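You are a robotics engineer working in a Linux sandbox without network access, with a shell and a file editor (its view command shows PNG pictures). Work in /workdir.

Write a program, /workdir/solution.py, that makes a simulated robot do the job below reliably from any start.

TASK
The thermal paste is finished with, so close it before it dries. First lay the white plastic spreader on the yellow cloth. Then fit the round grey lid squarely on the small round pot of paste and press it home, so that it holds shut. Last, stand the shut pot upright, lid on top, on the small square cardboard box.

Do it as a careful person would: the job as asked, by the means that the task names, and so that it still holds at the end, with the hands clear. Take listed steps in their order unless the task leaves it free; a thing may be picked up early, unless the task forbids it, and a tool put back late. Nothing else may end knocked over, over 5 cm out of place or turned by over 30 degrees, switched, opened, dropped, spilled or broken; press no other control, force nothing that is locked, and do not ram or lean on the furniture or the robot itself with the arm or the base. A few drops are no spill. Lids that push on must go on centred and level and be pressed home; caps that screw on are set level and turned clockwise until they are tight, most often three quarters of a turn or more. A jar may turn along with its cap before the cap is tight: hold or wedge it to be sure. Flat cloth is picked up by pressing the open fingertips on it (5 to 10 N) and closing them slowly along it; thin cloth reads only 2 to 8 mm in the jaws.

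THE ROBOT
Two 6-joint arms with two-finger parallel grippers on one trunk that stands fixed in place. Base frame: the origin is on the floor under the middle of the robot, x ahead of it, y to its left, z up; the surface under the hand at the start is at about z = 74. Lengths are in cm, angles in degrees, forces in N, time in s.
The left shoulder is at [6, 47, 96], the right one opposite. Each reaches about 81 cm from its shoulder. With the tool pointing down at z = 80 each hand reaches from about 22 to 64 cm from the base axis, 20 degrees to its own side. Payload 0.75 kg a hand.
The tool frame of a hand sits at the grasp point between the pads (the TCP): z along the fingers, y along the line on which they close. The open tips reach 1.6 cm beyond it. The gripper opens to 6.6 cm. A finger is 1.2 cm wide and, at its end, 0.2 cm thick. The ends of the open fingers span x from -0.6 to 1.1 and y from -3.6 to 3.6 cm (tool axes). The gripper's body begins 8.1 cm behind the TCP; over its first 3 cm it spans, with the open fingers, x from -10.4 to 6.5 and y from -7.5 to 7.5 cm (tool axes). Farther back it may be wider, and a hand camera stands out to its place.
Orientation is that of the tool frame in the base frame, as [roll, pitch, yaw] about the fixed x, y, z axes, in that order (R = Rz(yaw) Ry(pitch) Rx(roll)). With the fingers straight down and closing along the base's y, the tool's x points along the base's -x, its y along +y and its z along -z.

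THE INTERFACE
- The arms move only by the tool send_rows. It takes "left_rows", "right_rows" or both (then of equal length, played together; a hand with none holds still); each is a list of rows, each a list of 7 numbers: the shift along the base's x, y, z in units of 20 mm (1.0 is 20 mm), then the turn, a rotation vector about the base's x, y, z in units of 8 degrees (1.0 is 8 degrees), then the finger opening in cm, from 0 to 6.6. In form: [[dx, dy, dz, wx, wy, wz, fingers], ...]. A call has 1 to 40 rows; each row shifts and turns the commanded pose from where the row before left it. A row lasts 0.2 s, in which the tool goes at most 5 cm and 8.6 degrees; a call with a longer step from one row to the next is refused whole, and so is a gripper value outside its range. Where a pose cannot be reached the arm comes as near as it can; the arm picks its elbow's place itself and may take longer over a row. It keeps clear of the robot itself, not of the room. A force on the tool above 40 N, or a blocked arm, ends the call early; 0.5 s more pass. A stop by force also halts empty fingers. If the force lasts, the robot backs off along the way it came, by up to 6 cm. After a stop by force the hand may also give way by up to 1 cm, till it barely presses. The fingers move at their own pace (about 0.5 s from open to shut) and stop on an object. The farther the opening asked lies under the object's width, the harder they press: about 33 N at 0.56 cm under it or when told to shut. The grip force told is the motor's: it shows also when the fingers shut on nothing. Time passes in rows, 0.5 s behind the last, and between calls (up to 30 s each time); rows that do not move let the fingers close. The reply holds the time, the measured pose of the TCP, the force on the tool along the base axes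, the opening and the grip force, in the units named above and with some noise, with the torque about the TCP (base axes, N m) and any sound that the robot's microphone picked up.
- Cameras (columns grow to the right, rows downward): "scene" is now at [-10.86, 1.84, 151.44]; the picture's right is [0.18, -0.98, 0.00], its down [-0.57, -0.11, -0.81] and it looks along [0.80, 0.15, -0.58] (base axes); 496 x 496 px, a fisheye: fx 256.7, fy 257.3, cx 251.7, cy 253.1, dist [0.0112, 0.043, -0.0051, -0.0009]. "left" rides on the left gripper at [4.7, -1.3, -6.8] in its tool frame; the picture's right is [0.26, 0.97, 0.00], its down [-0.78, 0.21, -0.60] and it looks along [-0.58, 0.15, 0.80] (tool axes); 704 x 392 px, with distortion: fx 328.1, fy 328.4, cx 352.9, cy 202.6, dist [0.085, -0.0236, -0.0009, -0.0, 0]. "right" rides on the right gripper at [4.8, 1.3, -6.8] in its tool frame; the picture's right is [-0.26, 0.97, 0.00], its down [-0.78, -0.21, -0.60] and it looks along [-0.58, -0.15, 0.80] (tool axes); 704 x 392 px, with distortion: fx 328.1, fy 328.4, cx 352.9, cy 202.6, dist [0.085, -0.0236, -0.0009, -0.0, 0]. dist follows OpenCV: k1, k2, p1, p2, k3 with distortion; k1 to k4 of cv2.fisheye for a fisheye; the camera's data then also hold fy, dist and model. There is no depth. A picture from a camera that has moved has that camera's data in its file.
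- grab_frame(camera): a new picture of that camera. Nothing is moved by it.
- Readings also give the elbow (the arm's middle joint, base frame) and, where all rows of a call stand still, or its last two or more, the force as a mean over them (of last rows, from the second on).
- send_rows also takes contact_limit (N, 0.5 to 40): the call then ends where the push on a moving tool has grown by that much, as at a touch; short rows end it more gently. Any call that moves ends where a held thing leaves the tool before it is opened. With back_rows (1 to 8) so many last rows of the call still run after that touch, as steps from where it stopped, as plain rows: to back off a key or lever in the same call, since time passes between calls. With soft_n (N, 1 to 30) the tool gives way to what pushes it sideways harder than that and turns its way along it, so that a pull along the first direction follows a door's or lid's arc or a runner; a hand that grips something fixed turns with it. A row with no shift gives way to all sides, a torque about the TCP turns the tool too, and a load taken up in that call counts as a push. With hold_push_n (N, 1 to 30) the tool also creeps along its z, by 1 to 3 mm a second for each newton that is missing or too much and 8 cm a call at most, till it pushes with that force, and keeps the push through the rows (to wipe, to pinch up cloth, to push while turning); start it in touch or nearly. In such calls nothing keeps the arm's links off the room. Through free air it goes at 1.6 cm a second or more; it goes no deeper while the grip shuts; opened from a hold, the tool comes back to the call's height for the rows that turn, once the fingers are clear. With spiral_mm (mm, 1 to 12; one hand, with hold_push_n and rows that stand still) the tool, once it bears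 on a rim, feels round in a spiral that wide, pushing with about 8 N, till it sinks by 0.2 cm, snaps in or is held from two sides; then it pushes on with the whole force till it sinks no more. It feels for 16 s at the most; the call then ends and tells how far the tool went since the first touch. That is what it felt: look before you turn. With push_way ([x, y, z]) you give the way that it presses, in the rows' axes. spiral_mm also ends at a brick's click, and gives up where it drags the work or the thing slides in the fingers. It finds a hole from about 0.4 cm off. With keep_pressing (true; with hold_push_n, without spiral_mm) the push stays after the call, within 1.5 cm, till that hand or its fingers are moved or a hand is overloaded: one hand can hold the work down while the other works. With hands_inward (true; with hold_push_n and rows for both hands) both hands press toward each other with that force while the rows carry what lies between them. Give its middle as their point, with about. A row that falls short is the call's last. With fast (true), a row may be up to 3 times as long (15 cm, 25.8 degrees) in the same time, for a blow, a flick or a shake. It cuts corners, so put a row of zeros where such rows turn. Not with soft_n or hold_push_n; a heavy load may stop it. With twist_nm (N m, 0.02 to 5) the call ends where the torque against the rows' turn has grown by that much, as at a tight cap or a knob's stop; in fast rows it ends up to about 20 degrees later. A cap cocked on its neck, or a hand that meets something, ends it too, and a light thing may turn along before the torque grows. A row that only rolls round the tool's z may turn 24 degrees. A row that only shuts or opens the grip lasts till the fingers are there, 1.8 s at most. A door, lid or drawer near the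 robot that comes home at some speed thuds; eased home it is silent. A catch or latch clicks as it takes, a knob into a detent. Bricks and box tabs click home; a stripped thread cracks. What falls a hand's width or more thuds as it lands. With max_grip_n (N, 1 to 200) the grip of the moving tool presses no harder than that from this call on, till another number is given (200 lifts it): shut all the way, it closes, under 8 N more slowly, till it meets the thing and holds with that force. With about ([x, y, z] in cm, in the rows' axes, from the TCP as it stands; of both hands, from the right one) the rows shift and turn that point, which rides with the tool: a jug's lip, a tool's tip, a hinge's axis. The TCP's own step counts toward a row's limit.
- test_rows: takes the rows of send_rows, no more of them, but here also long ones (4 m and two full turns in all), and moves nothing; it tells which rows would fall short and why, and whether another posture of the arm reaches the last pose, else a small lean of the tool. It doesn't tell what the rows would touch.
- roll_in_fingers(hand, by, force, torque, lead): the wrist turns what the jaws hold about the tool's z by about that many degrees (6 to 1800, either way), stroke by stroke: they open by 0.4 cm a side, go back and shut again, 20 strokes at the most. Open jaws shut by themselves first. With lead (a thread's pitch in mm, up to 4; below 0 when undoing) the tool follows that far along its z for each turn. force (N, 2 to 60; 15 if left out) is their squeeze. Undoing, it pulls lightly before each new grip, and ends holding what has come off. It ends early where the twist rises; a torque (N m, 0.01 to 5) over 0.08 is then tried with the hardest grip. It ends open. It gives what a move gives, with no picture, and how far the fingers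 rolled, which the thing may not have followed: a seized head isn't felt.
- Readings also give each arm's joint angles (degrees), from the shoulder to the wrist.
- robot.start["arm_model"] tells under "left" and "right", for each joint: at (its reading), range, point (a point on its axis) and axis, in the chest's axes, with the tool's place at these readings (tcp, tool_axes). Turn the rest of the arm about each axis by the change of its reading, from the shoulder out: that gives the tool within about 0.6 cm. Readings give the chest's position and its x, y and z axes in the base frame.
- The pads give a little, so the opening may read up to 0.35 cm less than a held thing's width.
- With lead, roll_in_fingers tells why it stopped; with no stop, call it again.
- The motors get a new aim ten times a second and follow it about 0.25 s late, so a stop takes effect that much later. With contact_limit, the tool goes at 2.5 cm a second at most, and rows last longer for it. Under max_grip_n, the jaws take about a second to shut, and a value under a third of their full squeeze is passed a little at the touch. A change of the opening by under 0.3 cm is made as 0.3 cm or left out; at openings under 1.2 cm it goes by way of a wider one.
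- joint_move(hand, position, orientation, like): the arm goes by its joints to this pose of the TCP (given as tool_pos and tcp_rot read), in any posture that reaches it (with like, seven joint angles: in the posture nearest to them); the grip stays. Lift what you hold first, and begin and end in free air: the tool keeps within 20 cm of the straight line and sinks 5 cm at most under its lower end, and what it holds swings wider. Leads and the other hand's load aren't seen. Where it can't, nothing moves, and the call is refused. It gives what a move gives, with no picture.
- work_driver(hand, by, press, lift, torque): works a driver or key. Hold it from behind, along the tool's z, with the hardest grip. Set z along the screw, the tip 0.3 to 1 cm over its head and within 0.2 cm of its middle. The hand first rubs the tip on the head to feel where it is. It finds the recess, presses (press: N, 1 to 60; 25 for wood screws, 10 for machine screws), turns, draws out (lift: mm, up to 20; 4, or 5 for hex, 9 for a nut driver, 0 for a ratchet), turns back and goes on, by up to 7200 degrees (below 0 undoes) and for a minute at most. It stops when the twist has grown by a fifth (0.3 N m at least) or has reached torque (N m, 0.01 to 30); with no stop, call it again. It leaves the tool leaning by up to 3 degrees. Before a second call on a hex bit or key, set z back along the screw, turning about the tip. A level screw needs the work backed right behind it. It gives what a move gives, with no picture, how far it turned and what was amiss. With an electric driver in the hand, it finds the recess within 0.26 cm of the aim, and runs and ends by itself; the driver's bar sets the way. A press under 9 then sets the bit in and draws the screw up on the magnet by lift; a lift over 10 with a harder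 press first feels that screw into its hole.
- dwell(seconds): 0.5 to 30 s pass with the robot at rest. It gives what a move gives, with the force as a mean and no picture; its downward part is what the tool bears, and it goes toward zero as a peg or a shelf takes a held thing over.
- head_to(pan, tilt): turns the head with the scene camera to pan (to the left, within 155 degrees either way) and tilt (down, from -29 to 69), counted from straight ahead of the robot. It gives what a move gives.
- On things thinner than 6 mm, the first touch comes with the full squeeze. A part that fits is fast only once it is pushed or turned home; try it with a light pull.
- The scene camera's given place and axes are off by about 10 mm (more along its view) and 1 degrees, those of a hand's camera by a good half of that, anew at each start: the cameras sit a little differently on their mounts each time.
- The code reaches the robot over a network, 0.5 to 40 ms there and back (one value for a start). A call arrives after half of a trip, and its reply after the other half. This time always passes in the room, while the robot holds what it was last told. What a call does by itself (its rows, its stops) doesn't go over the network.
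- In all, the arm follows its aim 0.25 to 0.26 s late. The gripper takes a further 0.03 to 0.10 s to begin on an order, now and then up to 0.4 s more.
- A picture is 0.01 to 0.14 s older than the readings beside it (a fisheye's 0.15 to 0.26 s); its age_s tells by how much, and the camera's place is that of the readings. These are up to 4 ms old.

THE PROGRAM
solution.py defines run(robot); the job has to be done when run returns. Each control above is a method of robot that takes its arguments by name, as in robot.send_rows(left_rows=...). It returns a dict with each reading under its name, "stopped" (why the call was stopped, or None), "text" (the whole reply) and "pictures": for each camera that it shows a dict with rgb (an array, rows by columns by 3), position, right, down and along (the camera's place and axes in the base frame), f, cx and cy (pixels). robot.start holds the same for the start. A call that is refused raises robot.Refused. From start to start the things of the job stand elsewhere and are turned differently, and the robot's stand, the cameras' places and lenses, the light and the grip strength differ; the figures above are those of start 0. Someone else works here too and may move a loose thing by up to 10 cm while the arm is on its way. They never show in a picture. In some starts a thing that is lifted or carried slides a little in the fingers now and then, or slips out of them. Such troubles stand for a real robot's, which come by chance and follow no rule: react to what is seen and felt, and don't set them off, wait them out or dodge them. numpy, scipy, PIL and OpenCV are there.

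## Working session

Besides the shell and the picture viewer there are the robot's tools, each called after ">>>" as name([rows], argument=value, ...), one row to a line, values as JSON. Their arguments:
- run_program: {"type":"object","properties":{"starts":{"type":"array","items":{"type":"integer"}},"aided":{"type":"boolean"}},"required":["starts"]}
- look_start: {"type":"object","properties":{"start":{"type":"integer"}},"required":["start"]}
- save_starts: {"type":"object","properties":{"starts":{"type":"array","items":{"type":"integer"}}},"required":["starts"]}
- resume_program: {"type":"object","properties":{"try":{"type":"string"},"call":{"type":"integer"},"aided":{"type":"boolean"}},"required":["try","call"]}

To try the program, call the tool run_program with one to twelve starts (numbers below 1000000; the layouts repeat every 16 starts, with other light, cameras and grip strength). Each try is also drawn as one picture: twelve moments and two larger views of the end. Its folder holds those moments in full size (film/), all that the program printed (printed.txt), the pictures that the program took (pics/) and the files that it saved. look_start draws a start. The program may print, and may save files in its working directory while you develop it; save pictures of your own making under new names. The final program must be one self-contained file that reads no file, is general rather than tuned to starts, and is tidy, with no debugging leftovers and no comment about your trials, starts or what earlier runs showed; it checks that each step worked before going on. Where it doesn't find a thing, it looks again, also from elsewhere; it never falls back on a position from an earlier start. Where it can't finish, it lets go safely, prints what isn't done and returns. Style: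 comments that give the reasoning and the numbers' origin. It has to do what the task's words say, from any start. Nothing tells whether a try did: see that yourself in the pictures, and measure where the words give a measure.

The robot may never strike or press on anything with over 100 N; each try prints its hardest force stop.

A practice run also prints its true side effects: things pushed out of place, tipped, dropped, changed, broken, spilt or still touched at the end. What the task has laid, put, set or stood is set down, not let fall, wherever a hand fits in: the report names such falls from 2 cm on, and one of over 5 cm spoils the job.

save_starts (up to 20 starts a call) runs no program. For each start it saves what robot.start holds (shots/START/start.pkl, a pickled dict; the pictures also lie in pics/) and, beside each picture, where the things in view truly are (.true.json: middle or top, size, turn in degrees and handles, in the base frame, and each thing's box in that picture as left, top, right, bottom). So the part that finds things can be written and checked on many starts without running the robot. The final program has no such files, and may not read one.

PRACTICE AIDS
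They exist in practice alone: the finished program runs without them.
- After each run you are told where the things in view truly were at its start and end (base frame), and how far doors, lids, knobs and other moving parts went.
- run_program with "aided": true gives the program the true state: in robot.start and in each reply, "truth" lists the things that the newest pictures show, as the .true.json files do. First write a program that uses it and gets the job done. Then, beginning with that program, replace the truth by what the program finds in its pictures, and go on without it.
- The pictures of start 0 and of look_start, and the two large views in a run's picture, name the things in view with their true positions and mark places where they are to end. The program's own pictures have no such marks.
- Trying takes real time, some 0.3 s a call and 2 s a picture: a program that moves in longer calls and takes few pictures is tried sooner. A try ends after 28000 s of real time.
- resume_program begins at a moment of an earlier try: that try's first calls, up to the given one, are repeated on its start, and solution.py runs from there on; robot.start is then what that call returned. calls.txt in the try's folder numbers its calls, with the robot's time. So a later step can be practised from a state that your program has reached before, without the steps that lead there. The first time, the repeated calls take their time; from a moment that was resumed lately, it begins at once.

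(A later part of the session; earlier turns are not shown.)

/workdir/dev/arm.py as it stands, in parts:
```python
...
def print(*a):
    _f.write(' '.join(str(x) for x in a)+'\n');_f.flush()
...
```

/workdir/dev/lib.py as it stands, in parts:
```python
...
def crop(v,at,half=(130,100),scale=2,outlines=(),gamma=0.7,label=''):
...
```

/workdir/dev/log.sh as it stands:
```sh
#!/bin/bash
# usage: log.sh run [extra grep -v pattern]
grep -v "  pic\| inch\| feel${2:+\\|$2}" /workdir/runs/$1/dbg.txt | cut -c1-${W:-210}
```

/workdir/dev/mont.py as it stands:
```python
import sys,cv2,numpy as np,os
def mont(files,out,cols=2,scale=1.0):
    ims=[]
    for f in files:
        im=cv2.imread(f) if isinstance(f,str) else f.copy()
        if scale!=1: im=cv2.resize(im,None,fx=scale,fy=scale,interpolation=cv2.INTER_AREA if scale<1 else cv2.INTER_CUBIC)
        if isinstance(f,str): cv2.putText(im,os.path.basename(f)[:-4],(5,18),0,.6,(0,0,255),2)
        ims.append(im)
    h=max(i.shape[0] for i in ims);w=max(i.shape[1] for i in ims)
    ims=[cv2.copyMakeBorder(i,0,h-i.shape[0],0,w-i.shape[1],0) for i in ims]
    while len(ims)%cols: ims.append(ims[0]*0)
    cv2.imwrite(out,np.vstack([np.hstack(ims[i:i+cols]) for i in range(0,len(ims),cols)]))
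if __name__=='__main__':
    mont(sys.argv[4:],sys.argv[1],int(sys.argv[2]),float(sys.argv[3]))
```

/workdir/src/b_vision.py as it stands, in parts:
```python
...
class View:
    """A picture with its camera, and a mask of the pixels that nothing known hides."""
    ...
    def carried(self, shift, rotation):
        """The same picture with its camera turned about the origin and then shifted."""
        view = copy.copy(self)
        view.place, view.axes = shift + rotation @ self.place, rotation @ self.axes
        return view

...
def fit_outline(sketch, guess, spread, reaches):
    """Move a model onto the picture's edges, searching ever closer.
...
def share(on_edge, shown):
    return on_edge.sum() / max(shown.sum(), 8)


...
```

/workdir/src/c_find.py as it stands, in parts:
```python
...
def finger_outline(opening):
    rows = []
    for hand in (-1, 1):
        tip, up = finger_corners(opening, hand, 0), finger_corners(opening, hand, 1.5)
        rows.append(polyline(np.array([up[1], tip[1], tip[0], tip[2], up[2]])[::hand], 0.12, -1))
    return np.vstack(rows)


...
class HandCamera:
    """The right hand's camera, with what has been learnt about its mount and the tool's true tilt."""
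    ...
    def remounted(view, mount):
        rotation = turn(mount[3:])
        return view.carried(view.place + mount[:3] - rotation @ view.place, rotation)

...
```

```bash
cd /workdir && cat src/e_job.py; cat src/z_dbg.py
```

```text
# ---------------------------------------------------------------------------------------------- the job

NAMES = {"cloth": "cloth", "spreader": "spreader", "box": "box", "lid": "lid", "pot": "pot", "shut": "pot", "stood": "pot"}
POTS = ("pot", "shut", "stood")         # the ways in which the pot may be met
CROOKED = 7.0           # a lid that seems tilted by more than the tool can be off (6 degrees) lies askew
HOOK_TILT = 10.0        # the lid's low side then dips by its skirt's depth, 0.35 cm, before the rest meets the rim
HOOK_OUT = 0.45         # how far out the lid comes down: more than the wrist's largest jump, 0.3 cm
HOOK_DEPTH = 0.38       # how far under the rim the skirt's low side goes: 0.2 cm of rounded rim, and a grip on the wall
HOOK_TOW = 0.4          # how far the skirt tows the pot, which draws it into line sideways too


def hand_points(opening):
    """Points about 2 cm apart on the fingers and on the first of the gripper's body (from the task), in tool axes."""
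    points = []
    for back in np.arange(0, 10, 1.6):
        for hand in (-1, 1):
            a, b, c, d = finger_corners(opening, hand, back)
            points += [p + (q - p) * t for p, q in ((a, b), (b, d), (d, c)) for t in (0, 0.33, 0.67, 1)]
    points = np.clip(points, [-11, -7.5, -9], [7, 7.5, 2])
    return np.vstack([points, np.mgrid[-10.4:6.5:9j, -7.5:7.5:8j, -11.1:-8.1:2j].reshape(3, -1).T])


def viewpoint(place, axes, distance, angle=24.0, aside=6.0):
    """The TCP from which the hand camera has place at this distance, so many degrees up and to the left
    of the tool's axis. At 24 and 6 degrees a thing shows whole, just above the gap between the fingertips."""
    camera = np.array([4.7, 1.3, -6.8])         # in tool axes, from the task
    ray = unit(np.array([*-np.tan(np.radians([angle, aside])), 1]))
    tcp = place - axes @ (camera + distance * ray)
    return np.maximum(tcp, [25, -np.inf, -np.inf])      # nearer than this the hand meets the robot's stand


def round_grasp(sight, axes, depth):
    """The TCP that has the middle of the lid's wall on the tool's axis and the tips depth cm under the lid's top."""
    wall = sight.top - LID_HEIGHT / 2 * sight.normal
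    return wall + axes[:, 2] * ((depth - LID_HEIGHT / 2) / -axes[2, 2] - TIP)


@dataclass
class Hold:
    """What the fingers hold. Its top, normal and yaw count from the tool; origin tells where and as what it was taken."""
    kind: str
    top: np.ndarray
    normal: np.ndarray
    yaw: float
    width: float
    lean: float
    origin: tuple


class Job:
    def __init__(self, robot):
        self.robot, self.arm = robot, Arm(robot, "right")
        self.eye = HandCamera(robot, self.arm)
        self.scene = self.view = None           # the latest pictures from the head and from the hand
        self.known = {}                         # the latest Sight of each thing that is not in the hand
        self.held = self.lid_rest = None        # a Hold, and where the lid last lay on the desk
        self.hook_depth, self.regrips = HOOK_DEPTH, 0
        self.troubles = 0                       # since the last step that went well
        self.ready = self.laid = self.pressed = self.snapped = self.stood = False
        self.fell = False                       # whether the last thing to leave the hand slipped out of it

    # ---- getting about

    def axes(self):
        return self.eye.tilt @ self.arm.axes

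    def go(self, place, axes=None, **how):
        self.arm.move(place, self.arm.axes if axes is None else self.eye.tilt.T @ axes, **how)

    def feel_down(self, place, axes, beyond):
        return self.arm.feel_down(place, self.eye.tilt.T @ axes, beyond)

    def room(self, place, axes, opening, spare=()):
        """The least distance from the hand and its load to the box and the pot, taken as blocks, but for those to spare."""
        points, least = hand_points(opening), 10.0
        if self.held:
            # The load counts as if it had slid down to the fingers' ends.
            reach, hang = (LID_RADIUS, ROUND[self.held.kind]) if self.held.kind in ROUND else (4.7, 0.5)
            points = np.vstack([points, circle((TIP + hang) * UP, UP, reach, count=12)[:, :3]])
        points = place + points @ axes.T
        for kind, half in (("box", BOX_SIDE / 2), *((kind, LID_RADIUS) for kind in POTS)):
            if kind in self.known and kind not in spare:
                local = (points - self.known[kind].top) @ turn([0, 0, self.known[kind].yaw])
                least = min(least, np.c_[abs(local[:, :2]) - half, local[:, 2]].max(1).min())
        return least

    def travel(self, place, axes):
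        """Go up, across and down, no higher than it takes: what slips then falls but little."""
        start, was = self.arm.place, self.axes()
        rotation = turn_vector(axes @ was.T)
        margin = min(1.5, *(self.room(*end, self.arm.opening) - 0.1 for end in ((start, was), (place, axes))))
        # At the lowest, the fingertips and what they hold pass a centimetre over the pot and the disks.
        for cruise in TABLE + TIP + np.array([3.8, 5.5, 7, 9, 11, 13, 15]):
            a, b = (at_height(end, max(cruise, end[2])) for end in (start, place))
            way = [(a + t * (b - a), turn(t * rotation) @ was) for t in np.linspace(0, 1, 20)]
            if "box" in self.known and min(self.room(*pose, self.arm.opening) for pose in way) > margin:
                break
        if np.linalg.norm((place - start)[:2]) > 2.5 or np.linalg.norm(rotation) > 20:
            if a[2] > start[2] + 0.3:
                self.go(a, stride=1.5, rests=0)
            if b[2] > place[2] + 0.3:
                self.go(b, axes, rests=0)
        self.go(place, axes, stride=2.0 if self.held else 3.0)

    def rise(self, height):
        self.go(self.arm.place + height * UP, stride=1.0)

    def choose(self, poses, opening, spare=()):
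        """The first of these poses (TCP, axes, ...) that the arm reaches with room to spare, else the roomiest.

        When trouble keeps coming, the pose may be its cause, so a later one is taken each time.
        """
        fair, skip, enough = [], max(self.troubles - 1, 0), 1.5
        for pose in poses:
            if all(self.arm.chain.reaches(pose[0] + up * UP, pose[1]) for up in (0, 3)):
                room = min(self.room(pose[0] + up * UP, pose[1], opening, spare) for up in (0, 3, 6))
                # The robot keeps its commands clear of its stand, and they lead the hand by up to a centimetre.
                if room > 0.4 and self.arm.body_allows(pose[0] - [1.0, 0, 1.0], pose[1]):
                    fair.append((min(room, enough), pose))
                    if sum(room == enough for room, _ in fair) > skip:
                        break
        if not fair:
            raise Trouble("there is no way for the hand to get there")
        fair.sort(key=lambda entry: -entry[0])
        best = [pose for room, pose in fair if room > fair[0][0] - 0.3]
        pose = best[skip % len(best)]; dbg('choose', pose[0], turn_vector(pose[1] @ pointing(0).T), pose[2:], 'room', fair[0][0])  #DBG
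        return best[skip % len(best)]

    # ---- looking

    def look(self):
        """A picture from the hand; what the hand holds is masked, and measured anew if it is round."""
        view = self.view = self.eye.look()
        held = self.held
        if held:
            top, normal = view.tcp + view.tool @ held.top, view.tool @ held.normal
            if held.kind == "spreader":
                yaw = yaw_of(view.tool)
                view.hide(np.vstack([patch(Sight(top + up * UP, UP, yaw), [-5, 5], [-1.2, 1.2]) for up in (-0.7, 0.3)]))
                return view
            sight = held_lid(view, Sight(top, normal))
            dbg('  held', held.kind, view.tool.T @ (sight.top - view.tcp), np.degrees(view.tool.T @ sight.normal)[:2], 's', sight.support, sight.shown, 'w', self.arm.opening, true('lid'))  #DBG
            if sight.support > 0.6:
                top, normal = sight.top, sight.normal
                held.top, held.normal = view.tool.T @ (top - view.tcp), view.tool.T @ normal
            view.held = Sight(top, normal)
            view.hide(np.vstack([circle(top - depth * normal, normal, LID_RADIUS)[:, :3] for depth in (0, ROUND[held.kind])]))
        return view

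    def note(self, view, kind, sight):
        if kind in ("lid", "pot"):
            sight = self.eye.level_by(view, sight)
        if kind in POTS:
            self.known = {other: seen for other, seen in self.known.items() if other not in POTS}
        self.known[kind] = sight
        dbg('  saw', kind, sight.top, 'yaw %.0f slant %.1f s %.2f' % (sight.yaw, slant(sight.normal), sight.support), 'tilt', turn_vector(self.eye.tilt), true(kind))  #DBG
        return sight

    def survey(self):
        """The head camera's picture, with the right arm drawn out of its way."""
        self.travel(np.array([30.0, -50.0, 104.0]), pointing(0))
        self.robot.head_to(pan=-15, tilt=55)
        self.robot.dwell(seconds=0.5)           # the fisheye's picture is up to 0.26 s old
        self.scene = View(self.robot.grab_frame(camera="scene")["pictures"]["scene"])
        keep(self.scene, None)  #DBG

    def places_to_look(self, kinds):
        """Pairs (place, distance): where it last was, where the head camera suggests, then all over the desk."""
        near = 30 if kinds[0] in ("cloth", "box") else 19
        last = [self.known[kind] for kind in kinds if kind in self.known] or likely_places(self.scene, kinds[0])
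        for sight in last[:1]:
            yield sight.top, near
            yield sight.top, near + 11
        self.survey()
        for kind in kinds:
            for sight in likely_places(self.scene, kind)[:2]:
                yield sight.top, near
        for x, y in ((35, -30), (35, -14), (35, 2), (50, -5), (52, -22), (52, -38), (66, -22), (66, -38)):
            yield np.array([x, y, TABLE + BOX_HEIGHT * ("box" in kinds)], float), 32

    def find(self, *kinds):
        """Look for a thing, which may be met as any of these kinds, until the hand camera shows it."""
        for place, distance in self.places_to_look(kinds):
            # What the hand holds fills the picture's middle, so the search then uses its left.
            poses = [(viewpoint(place, axes, distance, 13, 35) if self.held else viewpoint(place, axes, distance), axes)
                     for axes in (pointing(bearing(place), lean) for lean in (0, 10, 20, 30, 40, 50))]
            poses = [pose for pose in poses if self.arm.chain.reaches(*pose) and self.room(*pose, 6.6) > 2]
            if poses:
                self.travel(*poses[0])
                view = self.look()
                for kind in kinds:
                    sight = recognise(view, kind, place)
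                    if sight:
                        return self.note(view, kind, sight)
                dbg('  no', kinds, 'at', place, true(kinds[0]))  #DBG
        raise Trouble(f"the {NAMES[kinds[0]]} was not found")

    def check(self, kind, tolerance=1.5):
        """Measure a thing again from where the hand is; Trouble if it is no longer where it was."""
        view, was = self.look(), self.known[kind]
        sight = sharpen(view, kind, was) or recognise(view, kind, was.top)
        if sight:
            sight = self.note(view, kind, sight)
        if not sight or np.linalg.norm((sight.top - was.top)[:2]) > tolerance:
            dbg('  check failed', kind, true(kind))  #DBG
            raise Trouble(f"the {NAMES[kind]} is not where it was")
        return sight

    # ---- taking and leaving

    def shut_on(self, kind, width, lean):
        """Shut the fingers on a thing and lift it clear."""
        sight, place, axes = self.known[kind], self.arm.place, self.axes()
        self.arm.grip(0)
        dbg(' gripped', kind, self.arm.opening, self.arm.place, true(kind))  #DBG
        if abs(self.arm.opening - width) > 0.35:            # the pads give by up to 0.35 cm
            raise Trouble(f"the fingers missed the {NAMES[kind]}")
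        top = axes.T @ (sight.top - place) * [1, 0, 1]      # shutting centres it between the fingers
        del self.known[kind]
        self.held = Hold("shut" if kind == "stood" else kind, top, axes.T @ sight.normal, sight.yaw - yaw_of(axes),
                         self.arm.opening, lean, (place, axes, kind))
        self.rise(2.0)

    def let_go(self, kind):
        """Open just enough, so that the fingers sweep nothing aside, and lift off."""
        self.known[kind] = Sight(self.arm.place + self.axes() @ self.held.top, UP, yaw_of(self.axes()) + self.held.yaw)
        self.held, self.fell = None, False
        self.arm.grip(min(self.arm.opening + 1.4, 6.6))
        self.rise(3.0)
        self.arm.fingers = 6.6

    def recover(self):
        """After trouble: feel whether the hand still holds its thing, and lift it clear of whatever it touches."""
        self.arm.send([], rests=4)
        if self.held and self.arm.opening < self.held.width - 0.4:
            kind, self.held, self.fell = self.held.kind, None, True
            self.known[kind] = Sight(at_height(self.arm.place, TABLE + ROUND.get(kind, 0.5)), UP)
        if not self.held and self.arm.fingers == 0:
            self.arm.grip(min(self.arm.opening + 1.4, 6.6))
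        if self.arm.place[2] < TABLE + BOX_HEIGHT + 5:
            self.rise(2.0)
        if not self.held:
            self.arm.grip(6.6)

    def put_back(self):
        """Set what the hand holds down where it came from."""
        place, axes, kind = self.held.origin
        self.travel(place + 2.5 * UP, axes)
        self.feel_down(place + 1.5 * UP, axes, 3.0)
        self.let_go(kind if self.held.kind == "shut" else self.held.kind)

    # ---- the steps

    def next_step(self):
        if self.held:
            return {"spreader": self.lay_spreader, "lid": self.seat_lid, "shut": self.stand_pot}[self.held.kind]
        if not self.ready:
            return self.prepare
        if not self.laid:
            return self.take_spreader
        return None if self.stood else self.tend_pot

    def prepare(self):
        """Clear the view, find the box, the only tall thing in the way, and calibrate the hand camera."""
        if self.scene is None:
            Arm(self.robot, "left").move(np.array([28.0, 38.0, 105.0]), pointing(0))
            self.survey()
        # The dark fingertips stand out against the cloth, which shows where the camera truly sits.
        cloth = self.find("cloth")
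        poses = [pointing(bearing(cloth.top), lean) for lean in (15, 25, 35, 5)]
        self.travel(*self.choose([(viewpoint(cloth.top, axes, 15, 31), axes) for axes in poses], 6.6))
        shots = []
        for opening in (4.4, 2.0):
            self.arm.grip(opening)
            shots.append((self.eye.grab()[0], self.arm.opening))
        self.arm.grip(6.6)
        if not self.eye.calibrate(shots):
            raise Trouble("the fingertips did not show against the cloth")
        self.find("box")
< truncated lines 280-334 >
...fingers would ruck it
        self.let_go("spreader")
        # From close by the cloth fills the picture and so does not glare; the white spreader then shows on it.
        self.rise(1.5)
        self.laid = self.lies_on_cloth(self.check("spreader", 3.0))

    def tend_pot(self):
        """Look at the pot and do what its state calls for."""
        sight = self.find(*POTS)
        if "pot" in self.known:
            self.pressed = self.snapped = False
            self.take_lid()
        elif "shut" in self.known and not self.pressed and slant(sight.normal) < 2 * CROOKED:
            self.press_lid()
        else:
            self.take_pot()

    def take_round(self, kind, leans, depth):
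        """Take the lid, by itself or on the pot, with the fingertips depth cm under its top."""
        def plan(sight):
            ways = [(pointing(bearing(sight.top) + hand * yaw, lean), lean)
                    for yaw in range(0, 151, 30) for hand in (1, -1) for lean in leans]
            # A tilted lid is taken across its level diameter; steps of 30 degrees come within 9 of that.
            poses = [(round_grasp(sight, axes, depth), axes, lean) for axes, lean in ways if abs(axes[:, 1] @ sight.normal) < 0.16]
            return self.choose(poses, 5.8, [kind, "box"] if kind == "stood" else [kind])

        place, axes, lean = plan(self.known[kind])
        self.travel(place + (depth + 2.5) * UP, axes)
        sight = self.check(kind)
        if abs(axes[:, 1] @ sight.normal) > 0.2:
            place, axes, lean = plan(sight)
            self.travel(place + (depth + 2.5) * UP, axes)
            sight = self.check(kind)
        # Of a tilted lid, one side stands higher than the middle.
        self.go(round_grasp(sight, axes, depth) + (depth + 0.5 + np.hypot(*sight.normal[:2])) * UP, axes)
        place = round_grasp(self.check(kind), axes, depth)
        self.arm.fingers = 5.8
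        if place[2] - TIP < TABLE + 0.9 and kind == "lid":
            self.feel_down(place, axes, 0.6)
        else:
            self.go(place + 0.4 * UP, axes, stride=0.6)
            self.go(place, axes, stride=0.6)
            self.arm.relax()
        self.shut_on(kind, 2 * LID_RADIUS - 0.1, lean)

    def take_lid(self):
        # The pot's height is measured best from close by, while no lid hides it.
        axes = pointing(bearing(self.known["pot"].top), 5)
        self.travel(viewpoint(self.known["pot"].top, axes, 13), axes)
        self.check("pot")
        self.lid_rest = self.find("lid").top
        self.take_round("lid", (15, 10, 25), 0.6)

    def lay_lid_aside(self):
        """Set the lid down where it last lay, but a lid's width from the pot, so that it can be taken anew."""
        pot = self.known["pot"].top
        away = (self.lid_rest - pot) * [1, 1, 0]
        rest = at_height(pot + unit(away) * max(np.linalg.norm(away), 4 * LID_RADIUS), TABLE + LID_HEIGHT)
        ways = [pointing(bearing(rest), lean) for lean in range(-20, 36, 5)]
        ways.sort(key=lambda axes: slant(axes @ self.held.normal))
        place, axes = self.choose([(rest - axes @ self.held.top, axes) for axes in ways], 5.8)
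        self.travel(place + 2.5 * UP, axes)
        self.feel_down(place + 1.0 * UP, axes, 2.0)
        self.let_go("lid")

    def seat_lid(self):
        """Get the lid's skirt over the pot's rim.

        The skirt clears the pot by about 0.6 mm, which is less than the wrist's jumps. So the lid is brought down
        tilted and too far out, until its low far side hangs behind the pot, and is then drawn in. The skirt catches
        the light pot and tows it into its own middle, and the lid, let go, drops level.
        """
        self.look()
        pot = self.known.get("pot") or self.find("pot")
        out = heading(bearing(pot.top))
        side = np.cross(UP, out)
        tilted = turn(HOOK_TILT * side) @ UP

        def goal(height):
            """The middle of the lid's top when the low side of its skirt is this high over the rim."""
            skirt = pot.top + HOOK_OUT * out + (height + POT_RADIUS * np.sin(np.radians(HOOK_TILT))) * UP
            return skirt + LID_HEIGHT * tilted

        def look_below(guess):
            view = self.look()
            sight = seek_round(view, "pot", guess, (0.5, 0.5, 0.1, 0.3))
            dbg('  pot below', sight.top, 's', sight.support, sight.shown, 'lid off', (view.held.top - goal(0) + pot.top - sight.top) @ np.array([out, side, UP]).T, 'tilt', turn_vector(turn_onto(UP, view.held.normal)) @ np.array([out, side, UP]).T, true('pot'), true('lid'))  #DBG
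            return view, Sight(sight.top, UP) if sight.support > 0.45 and sight.shown > 12 else None

        for height, move in ((2.2, self.travel), (1.0, self.go)):
            # The camera sees past the lid to the pot only while the lid faces away from it, as when it was taken.
            if not 0 < np.degrees(-self.held.normal[0]) < 32 or abs(self.held.normal[1]) > 0.15 or abs(self.held.top[0]) > 1.2:
                self.lay_lid_aside()
                raise Trouble("the lid sat crooked in the fingers")
            axes = pointing(bearing(pot.top), 5)
            axes = turn_onto(axes @ self.held.normal, tilted) @ axes
            move(goal(height) - axes @ self.held.top, axes)
            view, pot = look_below(pot)
            if not pot:
                self.find("pot")
                raise Trouble("the pot was not under the lid")
        for height in (0.3, -self.hook_depth):
            place = view.tcp + goal(height) - view.held.top
            self.arm.inch_down(place, lambda miss: height < 0 or abs(miss @ side) < 0.04 and abs(miss @ out) < 0.15)
            # From here on the lid may hide too much of the pot, which then counts as standing where it stood.
            view, seen = look_below(pot)
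            pot = seen or pot
            if np.linalg.norm(view.held.top - goal(height)) > 0.45:
                raise Trouble("the lid did not come down at the pot's rim")
        self.known["pot"] = pot
        place = self.arm.place - ((view.held.top - goal(0)) @ out + HOOK_OUT + HOOK_TOW) * out
        for _ in range(3):
            self.arm.inch(place, slop=(1, 1, 0.15))
            if (self.arm.place - place) @ out < 0.15:
                break
        view, pot = look_below(Sight(pot.top - HOOK_TOW * out, UP))
        if pot and np.linalg.norm((view.held.top - LID_HEIGHT * view.held.normal - pot.top)[:2]) > 0.25:
            self.hook_depth = min(self.hook_depth + 0.12, HOOK_DEPTH + 0.25)
            raise Trouble("the lid's skirt did not catch the pot")
        del self.known["pot"]
        self.let_go("shut")
        self.pressed = self.snapped = False
        dbg('released', true('pot'), true('lid'))  #DBG

    def press_lid(self):
        """Press on the lid with the two fingertips, 2 cm apart so that they keep it level, until it snaps."""
        afar = self.known["shut"]
        ways = [pointing(bearing(afar.top) + yaw, lean) for lean in (0, 8) for yaw in (0, 45, -45, 90, -90)]
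        place, axes = self.choose([(afar.top - TIP * axes[:, 2], axes) for axes in ways], 2.0, ["shut"])
        self.travel(place + 2.5 * UP, axes)
        lid = self.check("shut")
        # Shade can feign a tilt in one picture, but hardly in two.
        if min(slant(afar.normal), slant(lid.normal)) > CROOKED:
            self.pressed = True
            raise Trouble("the lid lies crooked on the pot")
        place = lid.top - TIP * axes[:, 2]
        self.arm.fingers = 2.0
        self.go(place + 0.8 * UP, axes)
        self.arm.heard.clear()
        if not self.feel_down(place, axes, 0.6):
            raise Trouble("the lid was not felt")

        def snapped():
            return any("snap" in line for line in self.arm.heard)

        # A lid takes up to 25 N, and friction adds up to 9 N to the reading; at 40 N the robot would stop.
        self.arm.press(35, snapped)
        self.pressed, self.snapped = True, snapped()
        self.rise(2.0)
        self.arm.fingers = 6.6
        dbg('pressed', self.arm.heard, true('pot'), true('lid'))  #DBG

    def box_landing(self, short):
        """Where the lid's top comes when the pot stands so many cm short of the box's middle."""
        middle = self.known["box"].top
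        return Sight(middle - short * heading(bearing(middle)) + SHUT_HEIGHT * UP, UP)

    def take_pot(self):
        """Lift the pot by its lid, which also tries whether the lid holds."""
        kind = "shut" if "shut" in self.known else "stood"
        pot = self.known[kind]
        # A lid that may have to be fitted again is taken by the fingers' very ends, which then stay over the rim.
        depth = SHUT_HEIGHT - 0.4 if self.snapped else 0.6

        def reaches_box(lean):
            axes = pointing(bearing(self.known["box"].top), lean)
            return self.arm.chain.reaches(round_grasp(self.box_landing(1.5), axes, depth) + 2.5 * UP, axes)

        # It stays upright if it is set down with the lean that it was taken with.
        least = next((lean for lean in range(0, 45, 5) if reaches_box(lean)), 45)
        self.take_round(kind, sorted(range(0, 45, 5), key=lambda lean: abs(lean - max(least, 10) - 1)), depth)
        self.rise(1.5)
        self.held.kind = "lid"
        view = self.look()
        left = recognise(view, "pot", pot.top)
        dbg('  left behind?', left, foot_shows(view, view.held), true('pot'), true('lid'))  #DBG
        if left:
            self.note(view, "pot", left)
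        if left or not (self.snapped or slant(pot.normal) < CROOKED and foot_shows(view, view.held)):
            raise Trouble("the lid came off the pot")
        self.held.kind, self.snapped = "shut", True
        # A pot that hangs by the fingers' very ends is set down and taken afresh, before the high way to the box.
        if self.held.top[2] > TIP - 0.9 and self.regrips < 3:
            self.regrips += 1
            self.put_back()

    def stand_pot(self):
        def landing(short, extra_lean):
            lid = self.box_landing(short)
            axes = pointing(bearing(lid.top), self.held.lean)
            axes = turn_onto(axes @ self.held.normal, UP) @ axes
            axes = turn(-extra_lean * np.cross(UP, heading(bearing(lid.top)))) @ axes
            return lid.top + POT_RADIUS * np.sin(np.radians(extra_lean)) * UP - axes @ self.held.top, axes

        # The pot stands wholly on the box up to 4 cm from its middle, and is so squat that it rights itself from a tilt.
        ways = [(short, extra_lean) for extra_lean in (0, 5, 10, 20, 30) for short in (0, 1, 2, 2.5)]
        place, axes = self.choose([landing(*way) for way in ways], 4.2, spare=["box"])
        self.travel(place - 4 * heading(bearing(place)) + 3.5 * UP, axes)
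        try:
            self.check("box")
        except Trouble:
            self.find("box")
        place, axes = self.choose([landing(*way) for way in ways], 4.2, spare=["box"])
        self.travel(place + 1.8 * UP, axes)
        if not self.feel_down(place + 0.3 * UP, axes, 1.5):
            raise Trouble("the box was not felt")
        dbg('on box', true('pot'), true('lid'))  #DBG
        self.let_go("stood")
        lid, box = self.find("stood"), self.known["box"]
        offset = (lid.top - box.top) @ turn([0, 0, box.yaw])
        dbg('final', offset, slant(lid.normal), lid.support, true('pot'), true('lid'), true('box'))  #DBG
        if abs(offset[:2]).max() > BOX_SIDE / 2 - POT_RADIUS or slant(lid.normal) > 2 * CROOKED:
            raise Trouble("the pot does not stand squarely on the box")
        self.stood = True


def run(robot):
    job, troubles, tries = Job(robot), (Trouble, robot.Refused), {}
    while step := job.next_step():
        tries[step] = tries.get(step, 0) + 1
        # The pot is tended three times when all goes well, and each other step is taken once.
        if tries[step] > (16 if step == job.tend_pot else 6):
            break
        try:
            dbg('==', step.__name__)  #DBG
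            step()
            job.troubles = 0
        except troubles as trouble:
            job.troubles += 1
            print(f"Trying again, since {trouble}.")
            dbg('TROUBLE', trouble)  #DBG
            with suppress(*troubles):
                job.recover()
    if job.stood:
        print("Done.")
        return
    with suppress(*troubles):
        if job.held:
            job.put_back()
    lacks = [(job.laid, "the spreader is not on the cloth"), (job.snapped, "the pot is not shut"), (False, "the pot is not on the box")]
    print("Not done: " + "; ".join(lack for done, lack in lacks if not done) + ".")


import pickle, traceback
np.set_printoptions(precision=2, suppress=True, linewidth=200)
_f = open('dbg.txt', 'w'); _S = {'t': 0, 'truth': [], 'views': [], 'n': 0}
def dbg(*a):
    _f.write('%5.0f ' % _S['t'] + ' '.join('%.2f' % x if isinstance(x, float) else str(x) for x in a) + '\n'); _f.flush()
def see(arm, reply):
    _S['t'] = reply['clock']; _S['truth'] = reply.get('truth', [])
    for t in _S['truth']:
        if 'centre' not in t or t['name'].startswith('case screw'): continue
        o = _S.setdefault('last', {}).get(t['name']); _S['last'][t['name']] = t['centre']
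        if o is not None and np.linalg.norm(np.subtract(o, t['centre'])) > 1.0 and (arm.opening > 4.5 or np.linalg.norm(np.subtract(t['centre'], arm.place)) > 4):
            dbg('MOVED', t['name'], o, t['centre'], t.get('tilt'), 'tcp', arm.place)
    if arm.side == 'right' and getattr(arm, 'fingers', 1) == 0:
        for t in _S['truth']:
            if t['name'].startswith(('paste spreader', 'lid of')) and (np.linalg.norm(np.subtract(t['centre'], arm.place)) < 3.5 or t['name'] in _S.get('rel', {})):
                rel = arm.axes.T @ np.subtract(t['centre'], arm.place); o = _S.setdefault('rel', {}).setdefault(t['name'], rel)
                if np.linalg.norm((rel - o)[[2]]) > 0.3 or np.linalg.norm(rel - o) > 0.9:
                    dbg('SLID', t['name'], o, rel, t['centre'], t.get('tilt'), 'w', arm.opening); _S['rel'][t['name']] = rel
    elif arm.side == 'right': _S['rel'] = {}
    if reply.get('stopped'): dbg('STOP', reply['stopped'])
    for l in reply['text'].splitlines():
        if l.startswith('heard'): dbg('HEARD', l)
def true(kind):
    n = {'spreader': 'paste spreader', 'pot': 'pot of', 'lid': 'lid of', 'shut': 'lid of', 'stood': 'lid of', 'box': 'boxed', 'cloth': 'yellow lint'}[kind]
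    for t in _S['truth']:
        if t['name'].startswith(n): return 'T%s%s%s' % (kind, t['centre'], t.get('tilt', ''))
    return ''
def keep(view, eye):
    view.t = _S['t']; _S['views'].append(view); dbg('  pic', len(_S['views']) - 1)
def _pack(view):
    d = {k: v for k, v in vars(view).items() if k not in ('tone', 'rgb', 'held')}; d['rgb'] = view.rgb.astype(np.uint8); return d
_run = run
def run(robot):
    try: _run(robot)
    except Exception:
        dbg(traceback.format_exc()); raise
    finally:
        if KEEP: pickle.dump([_pack(v) for v in _S['views']], open('views.pkl', 'wb'))
KEEP = True
```

```bash
cd /workdir && sed -n 275,340p src/e_job.py
```

```text
            shots.append((self.eye.grab()[0], self.arm.opening))
        self.arm.grip(6.6)
        if not self.eye.calibrate(shots):
            raise Trouble("the fingertips did not show against the cloth")
        self.find("box")
        self.ready = True

    def cloth_landing(self, lean, short):
        """The pose that lays the spreader so many cm short of the cloth's middle."""
        middle = self.known["cloth"].top
        return at_height(middle - short * heading(bearing(middle)), TABLE + 0.2 + TIP), pointing(bearing(middle), lean)

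    def lies_on_cloth(self, spreader):
        dbg('around', cloth_beside(self.view, spreader, np.arange(-3.5, 3.6)), true('cloth'))  #DBG
        return cloth_beside(self.view, spreader, np.arange(-3.5, 3.6)) > 0.8

    def take_spreader(self):
        def grasp(sight, flip, lean, along):
            return sight.top + along * heading(sight.yaw) + (TIP - 0.3) * UP, pointing(sight.yaw + flip, lean)

        spreader = self.find("spreader")
        on_cloth = self.lies_on_cloth(spreader)
        if on_cloth and not self.fell:
            self.laid = True
            return
        # It is laid with the lean that it was taken with, so that lean has to reach over the cloth.
        landings = {lean: self.cloth_landing(lean, 1) for lean in (10, 15, 0, 20, 30)}
        leans = [lean for lean, (place, axes) in landings.items() if self.arm.chain.reaches(place + 3 * UP, axes)]
        # It balances 0.6 cm from its middle, towards the handle's end. Fingers that shut on the cloth would pinch it up.
        stations = sorted((-0.6, 0.8, -2.0, -3.3), key=lambda along: cloth_beside(self.view, spreader, along))
        ahead = 0 if np.cos(np.radians(spreader.yaw - bearing(spreader.top))) > 0 else 180
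        ways = [(flip, lean, along) for along in stations for flip in (ahead, ahead + 180) for lean in leans]
        place, axes, way = self.choose([(*grasp(spreader, *way), way) for way in ways], 2.8)
        over_cloth = cloth_beside(self.view, spreader, way[2]) > 0
        self.travel(viewpoint(spreader.top, axes, 15, aside=0), axes)
        self.go(grasp(self.check("spreader"), *way)[0] + 2 * UP, axes)
        place, axes = grasp(self.check("spreader"), *way)
        self.arm.grip(2.0 if over_cloth else 2.8)
        self.feel_down(place, axes, 1.0)
        if over_cloth:
            # The handle is 0.5 cm thick, so the tips can shut 0.2 cm clear of the cloth. Only sinking is that exact.
            place = self.arm.place + 0.2 * UP
            self.rise(1.0)
            self.arm.inch_down(place)
        self.shut_on("spreader", 0.7, way[1])
        if on_cloth:
            # It fell where it belongs. It is laid right there, since carrying it might drag the cloth along.
            self.put_back()

    def lay_spreader(self):
        place, axes = self.choose([self.cloth_landing(self.held.lean, short) for short in (0, 1, 2, 3)], 1.0)
        self.travel(place + 2 * UP, axes)
        below = patch(Sight(at_height(place, TABLE), UP), *[np.linspace(-3.5, 3.5, 8)] * 2)
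        if cloth_share(self.look(), below) < 0.7:
            self.find("cloth")
            raise Trouble("the cloth was not under the spreader")
        dbg('below', cloth_share(self.view, below), len(self.view.colours(below)))  #DBG
        if not self.feel_down(place, axes, 1.0):
            raise Trouble("the cloth was not felt")
        self.rise(0.15)                         # off the cloth, or the opening fingers would ruck it
        self.let_go("spreader")
        # From close by the cloth fills the picture and so does not glare; the white spreader then shows on it.
        self.rise(1.5)
        self.laid = self.lies_on_cloth(self.check("spreader", 3.0))

    def tend_pot(self):
```

```bash
cd /workdir && dev/log.sh 022_start57 | head -30; ls runs/022_start57/pics | head -20; echo; dev/log.sh 022_start78 | head -40
```

```text
    0 == prepare
   13   saw cloth [39.5  3.  74. ] yaw 0 slant 0.0 s 0.95 tilt [0. 0. 0.] Tcloth[40.5, 3.7, 74.1]
   13 choose [36.99 -0.67 79.03] [  7.35 -13.78  55.85] () room 1.50
   22 calib [-0.83 -0.46  2.77 -0.36 -0.44 -0.65] 0.20
   22 TROUBLE the fingertips did not show against the cloth
   27 == prepare
   30   saw cloth [39.  3. 74.] yaw 0 slant 0.0 s 0.97 tilt [0. 0. 0.] Tcloth[40.5, 3.7, 74.1]
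   30 choose [36.51 -0.69 79.03] [  7.4  -13.76  56.24] () room 1.50
   40 calib [-0.83 -0.47  2.86 -0.23 -0.27 -0.92] 0.22
   40 TROUBLE the fingertips did not show against the cloth
   45 == prepare
   48   saw cloth [39.25  3.   74.  ] yaw 0 slant 0.0 s 0.97 tilt [0. 0. 0.] Tcloth[40.5, 3.7, 74.1]
   48 choose [36.3  -1.35 78.18] [ 12.29 -22.94  55.45] () room 1.50
   58 calib [-0.84 -0.39  2.83  0.37 -0.1  -0.64] 0.19
   58 TROUBLE the fingertips did not show against the cloth
   63 == prepare
   67   saw cloth [39.  3. 74.] yaw 0 slant 0.0 s 0.97 tilt [0. 0. 0.] Tcloth[40.5, 3.7, 74.1]
   67 choose [37.03  0.1  79.72] [ 2.47 -4.59 56.54] () room 1.50
   76 calib [-0.82 -0.47  2.89 -0.09 -0.44 -0.96] 0.22
   76 TROUBLE the fingertips did not show against the cloth
   81 == prepare
   84   saw cloth [39.25  3.   74.  ] yaw 0 slant 0.0 s 0.97 tilt [0. 0. 0.] Tcloth[40.5, 3.7, 74.1]
   84 choose [36.75 -0.68 79.03] [  7.38 -13.77  56.04] () room 1.50
   94 calib [-0.87 -0.39  2.9   0.1  -0.04 -0.31] 0.19
   94 TROUBLE the fingertips did not show against the cloth
   99 == prepare
  102   saw cloth [39.  3. 74.] yaw 0 slant 0.0 s 0.98 tilt [0. 0. 0.] Tcloth[40.5, 3.7, 74.1]
  102 choose [36.07 -1.36 78.18] [ 12.34 -22.92  55.64] () room 1.50
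  113 calib [-0.84 -0.48  2.85 -0.2  -0.03 -1.06] 0.21
  113 TROUBLE the fingertips did not show against the cloth
000_left.json
000_left.png
000_right.json
000_right.png
000_scene.json
000_scene.png
006_scene.json
006_scene.png
008_right.json
008_right.png
014_right.json
014_right.png
017_right.json
017_right.png
026_right.json
026_right.png
032_right.json
032_right.png
034_right.json
034_right.png

    0 == prepare
   12   saw cloth [29.7  4.8 74. ] yaw 78 slant 0.0 s 0.99 tilt [0. 0. 0.] Tcloth[30.5, 3.7, 74.1]
   12 choose [27.81  0.78 79.03] [  8.56 -13.33  65.02] () room 1.50
   21 calib [-1.15 -0.36  1.07  0.1   0.49 -0.35] 1.00
   27   saw box [ 56.25 -27.2   83.31] yaw 56 slant 0.0 s 0.75 tilt [0. 0. 0.] Tbox[56.4, -28.3, 78.5]0
   27 == take_spreader
   31   saw spreader [ 26.44 -10.81  74.87] yaw 281 slant 0.0 s 0.83 tilt [0. 0. 0.] Tspreader[26.8, -11.5, 74.2]0
   31 around 0.00 Tcloth[30.5, 3.7, 74.1]
   31 choose [ 26.33 -10.22  76.17] [  8.78  -7.28 100.34] ((180, 10, -0.6),) room 1.50
   34   saw spreader [ 26.8  -10.71  74.64] yaw 281 slant 0.0 s 0.96 tilt [0. 0. 0.] Tspreader[26.8, -11.5, 74.2]0
   36 MOVED paste spreader [26.8, -11.5, 74.2] [17.0, -11.9, 74.2] 0 tcp [ 26.39 -10.01  77.83]
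   36   check failed spreader Tspreader[17.0, -11.9, 74.2]0
   36 TROUBLE the spreader is not where it was
   41 == take_spreader
   44   no ('spreader',) at [ 26.8  -10.71  74.64] Tspreader[17.0, -11.9, 74.2]0
   46   no ('spreader',) at [ 26.8  -10.71  74.64] Tspreader[17.0, -11.9, 74.2]0
   56   no ('spreader',) at [ 56.83 -35.83  74.3 ] 
   59   no ('spreader',) at [ 60.83 -38.33  74.3 ] 
   64   no ('spreader',) at [ 35. -30.  74.] 
   66   no ('spreader',) at [ 35. -14.  74.] 
   69   no ('spreader',) at [35.  2. 74.] 
   72   no ('spreader',) at [50. -5. 74.] 
   75   no ('spreader',) at [ 52. -22.  74.] 
   78   no ('spreader',) at [ 52. -38.  74.] 
   81   saw spreader [ 79.82 -23.52  73.92] yaw 85 slant 0.0 s 0.70 tilt [0. 0. 0.] 
   81 around 0.00 Tcloth[30.5, 3.7, 74.1]
   81 TROUBLE there is no way for the hand to get there
   86 == take_spreader
   87   saw spreader [ 81.61 -16.21  73.76] yaw 82 slant 0.0 s 0.62 tilt [0. 0. 0.] 
   87 around 0.00 Tcloth[30.5, 3.7, 74.1]
   87 TROUBLE there is no way for the hand to get there
   92 == take_spreader
   93   saw spreader [ 82.19 -13.68  73.75] yaw 442 slant 0.0 s 0.78 tilt [0. 0. 0.] 
   93 around 0.00 Tcloth[30.5, 3.7, 74.1]
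   93 TROUBLE there is no way for the hand to get there
   99 == take_spreader
  100   saw spreader [ 81.63 -13.04  73.75] yaw 265 slant 0.0 s 0.70 tilt [0. 0. 0.] 
  100 around 0.00 Tcloth[30.5, 3.7, 74.1]
  100 TROUBLE there is no way for the hand to get there
  104 == take_spreader
```

```bash
cd /workdir && python3 -c "
import cv2,numpy as np
a=[cv2.imread(f'runs/022_start57/pics/{n}_right.png') for n in ('014','017')]
cv2.imwrite('pics/m.png',np.hstack(a))"; cat dev/lib.py; ls runs/022_start78/pics | tr '\n' ' '
```

```text
import pickle,sys,numpy as np,cv2,glob
sys.path.insert(0,'/workdir/dev')
from mont import mont
src=''.join(open(f).read() for f in sorted(glob.glob('/workdir/src/[a-e]_*.py')))
exec(src)
np.set_printoptions(precision=2,suppress=True,linewidth=200)
def dbg(*a): pass
def views(run):
    out=[]
    for d in pickle.load(open(f'/workdir/runs/{run}/views.pkl','rb')):
        v=View.__new__(View); v.__dict__.update(d); v.rgb=d['rgb'].astype(np.float32); v.rgb=np.minimum(v.rgb*float(255/max(np.percentile(v.rgb,99.7),180)),255); v.tone=cv2.GaussianBlur(np.sqrt(v.rgb/255),(0,0),0.8); out.append(v)
    return out
def crop(v,at,half=(130,100),scale=2,outlines=(),gamma=0.7,label=''):
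    im=cv2.resize((255*(v.rgb[...,::-1]/255)**gamma).astype(np.uint8),None,fx=scale,fy=scale,interpolation=cv2.INTER_CUBIC)
    for o,c in outlines:
        for p in v.project(o[:,:3]): cv2.circle(im,tuple(((p+.5)*scale-.5).round().astype(int)),1,c,-1)
    im=cv2.copyMakeBorder(im,600,600,600,600,0)
    x,y=(np.array(at)*scale+600).astype(int)
    im=im[y-half[1]*scale:y+half[1]*scale,x-half[0]*scale:x+half[0]*scale].copy()
    cv2.putText(im,str(label),(5,18),0,.6,(0,0,255),2)
    return im
000_left.json 000_left.png 000_right.json 000_right.png 000_scene.json 000_scene.png 006_scene.json 006_scene.png 008_right.json 008_right.png 014_right.json 014_right.png 017_right.json 017_right.png 022_right.json 022_right.png 024_right.json 024_right.png 028_right.json 028_right.png 030_right.json 030_right.png 037_right.json 037_right.png 039_right.json 039_right.png 044_scene.json 044_scene.png 046_right.json 046_right.png 049_right.json 049_right.png 051_right.json 051_right.png 054_right.json 054_right.png 056_right.json 056_right.png 059_right.json 059_right.png 061_right.json 061_right.png 064_right.json 064_right.png 066_right.json 066_right.png 071_right.json 071_right.png 076_right.json 076_right.png 082_right.json 082_right.png 087_right.json 087_right.png 
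```

View /workdir/pics/m.png

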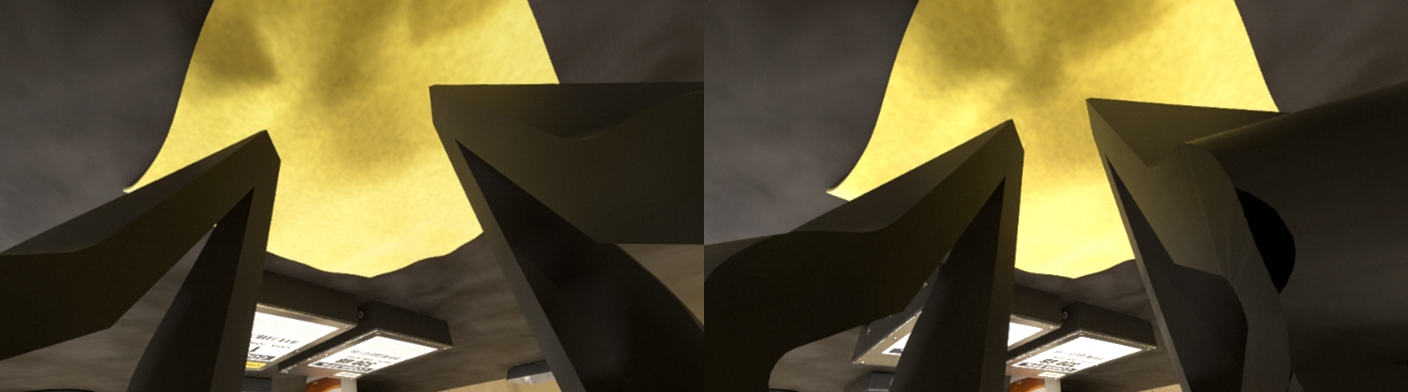

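```bash
cd /workdir && cat runs/022_start57/pics/014_right.json; echo; grep -h calib runs/0{1,2}*/dbg.txt | awk '$NF>0.7' | sed 's/.*\[//; s/\].*//' | python3 -c "
import sys,numpy as np
a=np.array([[float(x) for x in l.split()] for l in sys.stdin]); print(len(a)); print(a.mean(0).round(2),a.std(0).round(2),a.min(0),a.max(0))"; grep -n "" runs/022_start57/calls.txt | sed -n 12,20p | cut -c1-200; ls dev
```

```text
{"position": [32.39, -5.55, 84.33], "right": [-0.6691, 0.7401, 0.0685], "down": [0.5002, 0.3801, 0.778], "along": [0.5497, 0.5549, -0.6245], "f": 328.1, "cx": 352.9, "cy": 202.6, "fy": 328.4, "dist": [0.085, -0.0236, -0.0009, -0.0, 0], "model": "radial", "age_s": 0.019}
69
[-0.3   0.06  0.02 -0.01  0.08  0.06] [0.44 0.35 0.57 0.31 0.42 0.29] [-1.35 -0.94 -2.11 -0.94 -0.95 -0.67] [0.56 0.71 1.29 0.67 1.16 0.76]
12:12 17.9 s grab_frame
13:13 19.8 s send_rows
14:14 19.8 s grab_frame
15:15 22.2 s send_rows
16:16 23.7 s send_rows
17:17 25.1 s send_rows
18:18 26.8 s send_rows
19:19 28.7 s send_rows
20:20 30.3 s send_rows
arm.py
b1.py
b2.py
b3.py
b4.py
c1.py
c2.py
cam.py
circ.py
e1.py
e2.py
e3.py
e4.py
e5.py
e6.py
e7.py
ed.py
explore_lib.py
full.py
full2.py
h1.py
inject.py
kin.py
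lib.py
log.sh
mont.py
off.py
p1.py
r1.py
r2.py
scen
show.py
src_v1
sum.sh
t1.py
t2.py
t3.py
t4.py
t5.py
t6.py
v1.py
v2.py
v3.py
x1.py
```

```bash
cd /workdir && cat > dev/k1.py <<'EOF'
from lib import *
import json,os
def load(run,n):
    d=json.load(open(f'/workdir/runs/{run}/pics/{n}_right.json')); d['rgb']=cv2.imread(f'/workdir/runs/{run}/pics/{n}_right.png')[...,::-1]; return View(d)
def told():
    s=pickle.load(open('/workdir/shots/0/start.pkl','rb'))
    ax=Rotation.from_euler('xyz',s['right_tcp_rot'],degrees=True).as_matrix(); p=np.array(s['right_tool_pos'])
    v=View(s['pictures']['right']).carried(-ax.T@p,ax.T); return v.place,v.axes
def shots(run,ns=('014','017')):
    tp,ta=told(); out=[]
    for n,o in zip(ns,(4.4,2.0)):
        v=load(run,n); v.place,v.axes=tp,ta; out.append((v,o))
    return out
if __name__=='__main__':
    sh=shots('022_start57')
    def sketch(m): return [(HandCamera.remounted(v,m),finger_outline(o)) for v,o in sh]
    ims=[]
    for g in ([0,0,0],[0,0,2],[-1,0,2],[-1,0,3],[-2,0,2],[-1.5,-.5,1.5]):
        m,on,shown=fit_outline(sketch,np.r_[g,0,0,0],np.array([1,1,1,.6,.6,.6]),(50,25,12,6,3,2))
        print(g,m,share(on,shown))
        if len(ims)<4:
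          for v,o in sketch(m)[:2]:
            ims.append(crop(v,(350,150),(170,100),2,[(o,(0,0,255))]))
    cv2.imwrite('/workdir/pics/m.png',np.vstack([np.hstack(ims[:2]),np.hstack(ims[2:4])]))
EOF
cd dev && python3 k1.py
```

```text
[0, 0, 0] [-0.76 -0.34  2.91  0.05  0.06 -1.06] 0.22916666666666666
[0, 0, 2] [-0.75 -0.33  3.13  0.08  0.18 -0.91] 0.2222222222222222
[-1, 0, 2] [-0.75 -0.28  3.01  0.49 -0.25 -0.76] 0.2222222222222222
[-1, 0, 3] [-0.76 -0.29  3.14  0.21  0.14 -0.56] 0.22916666666666666
[-2, 0, 2] [-1.25 -0.11  0.06  0.31  0.54  0.08] 1.0
[-1.5, -0.5, 1.5] [-1.24 -0.12  0.06  0.29  0.5   0.09] 1.0
```

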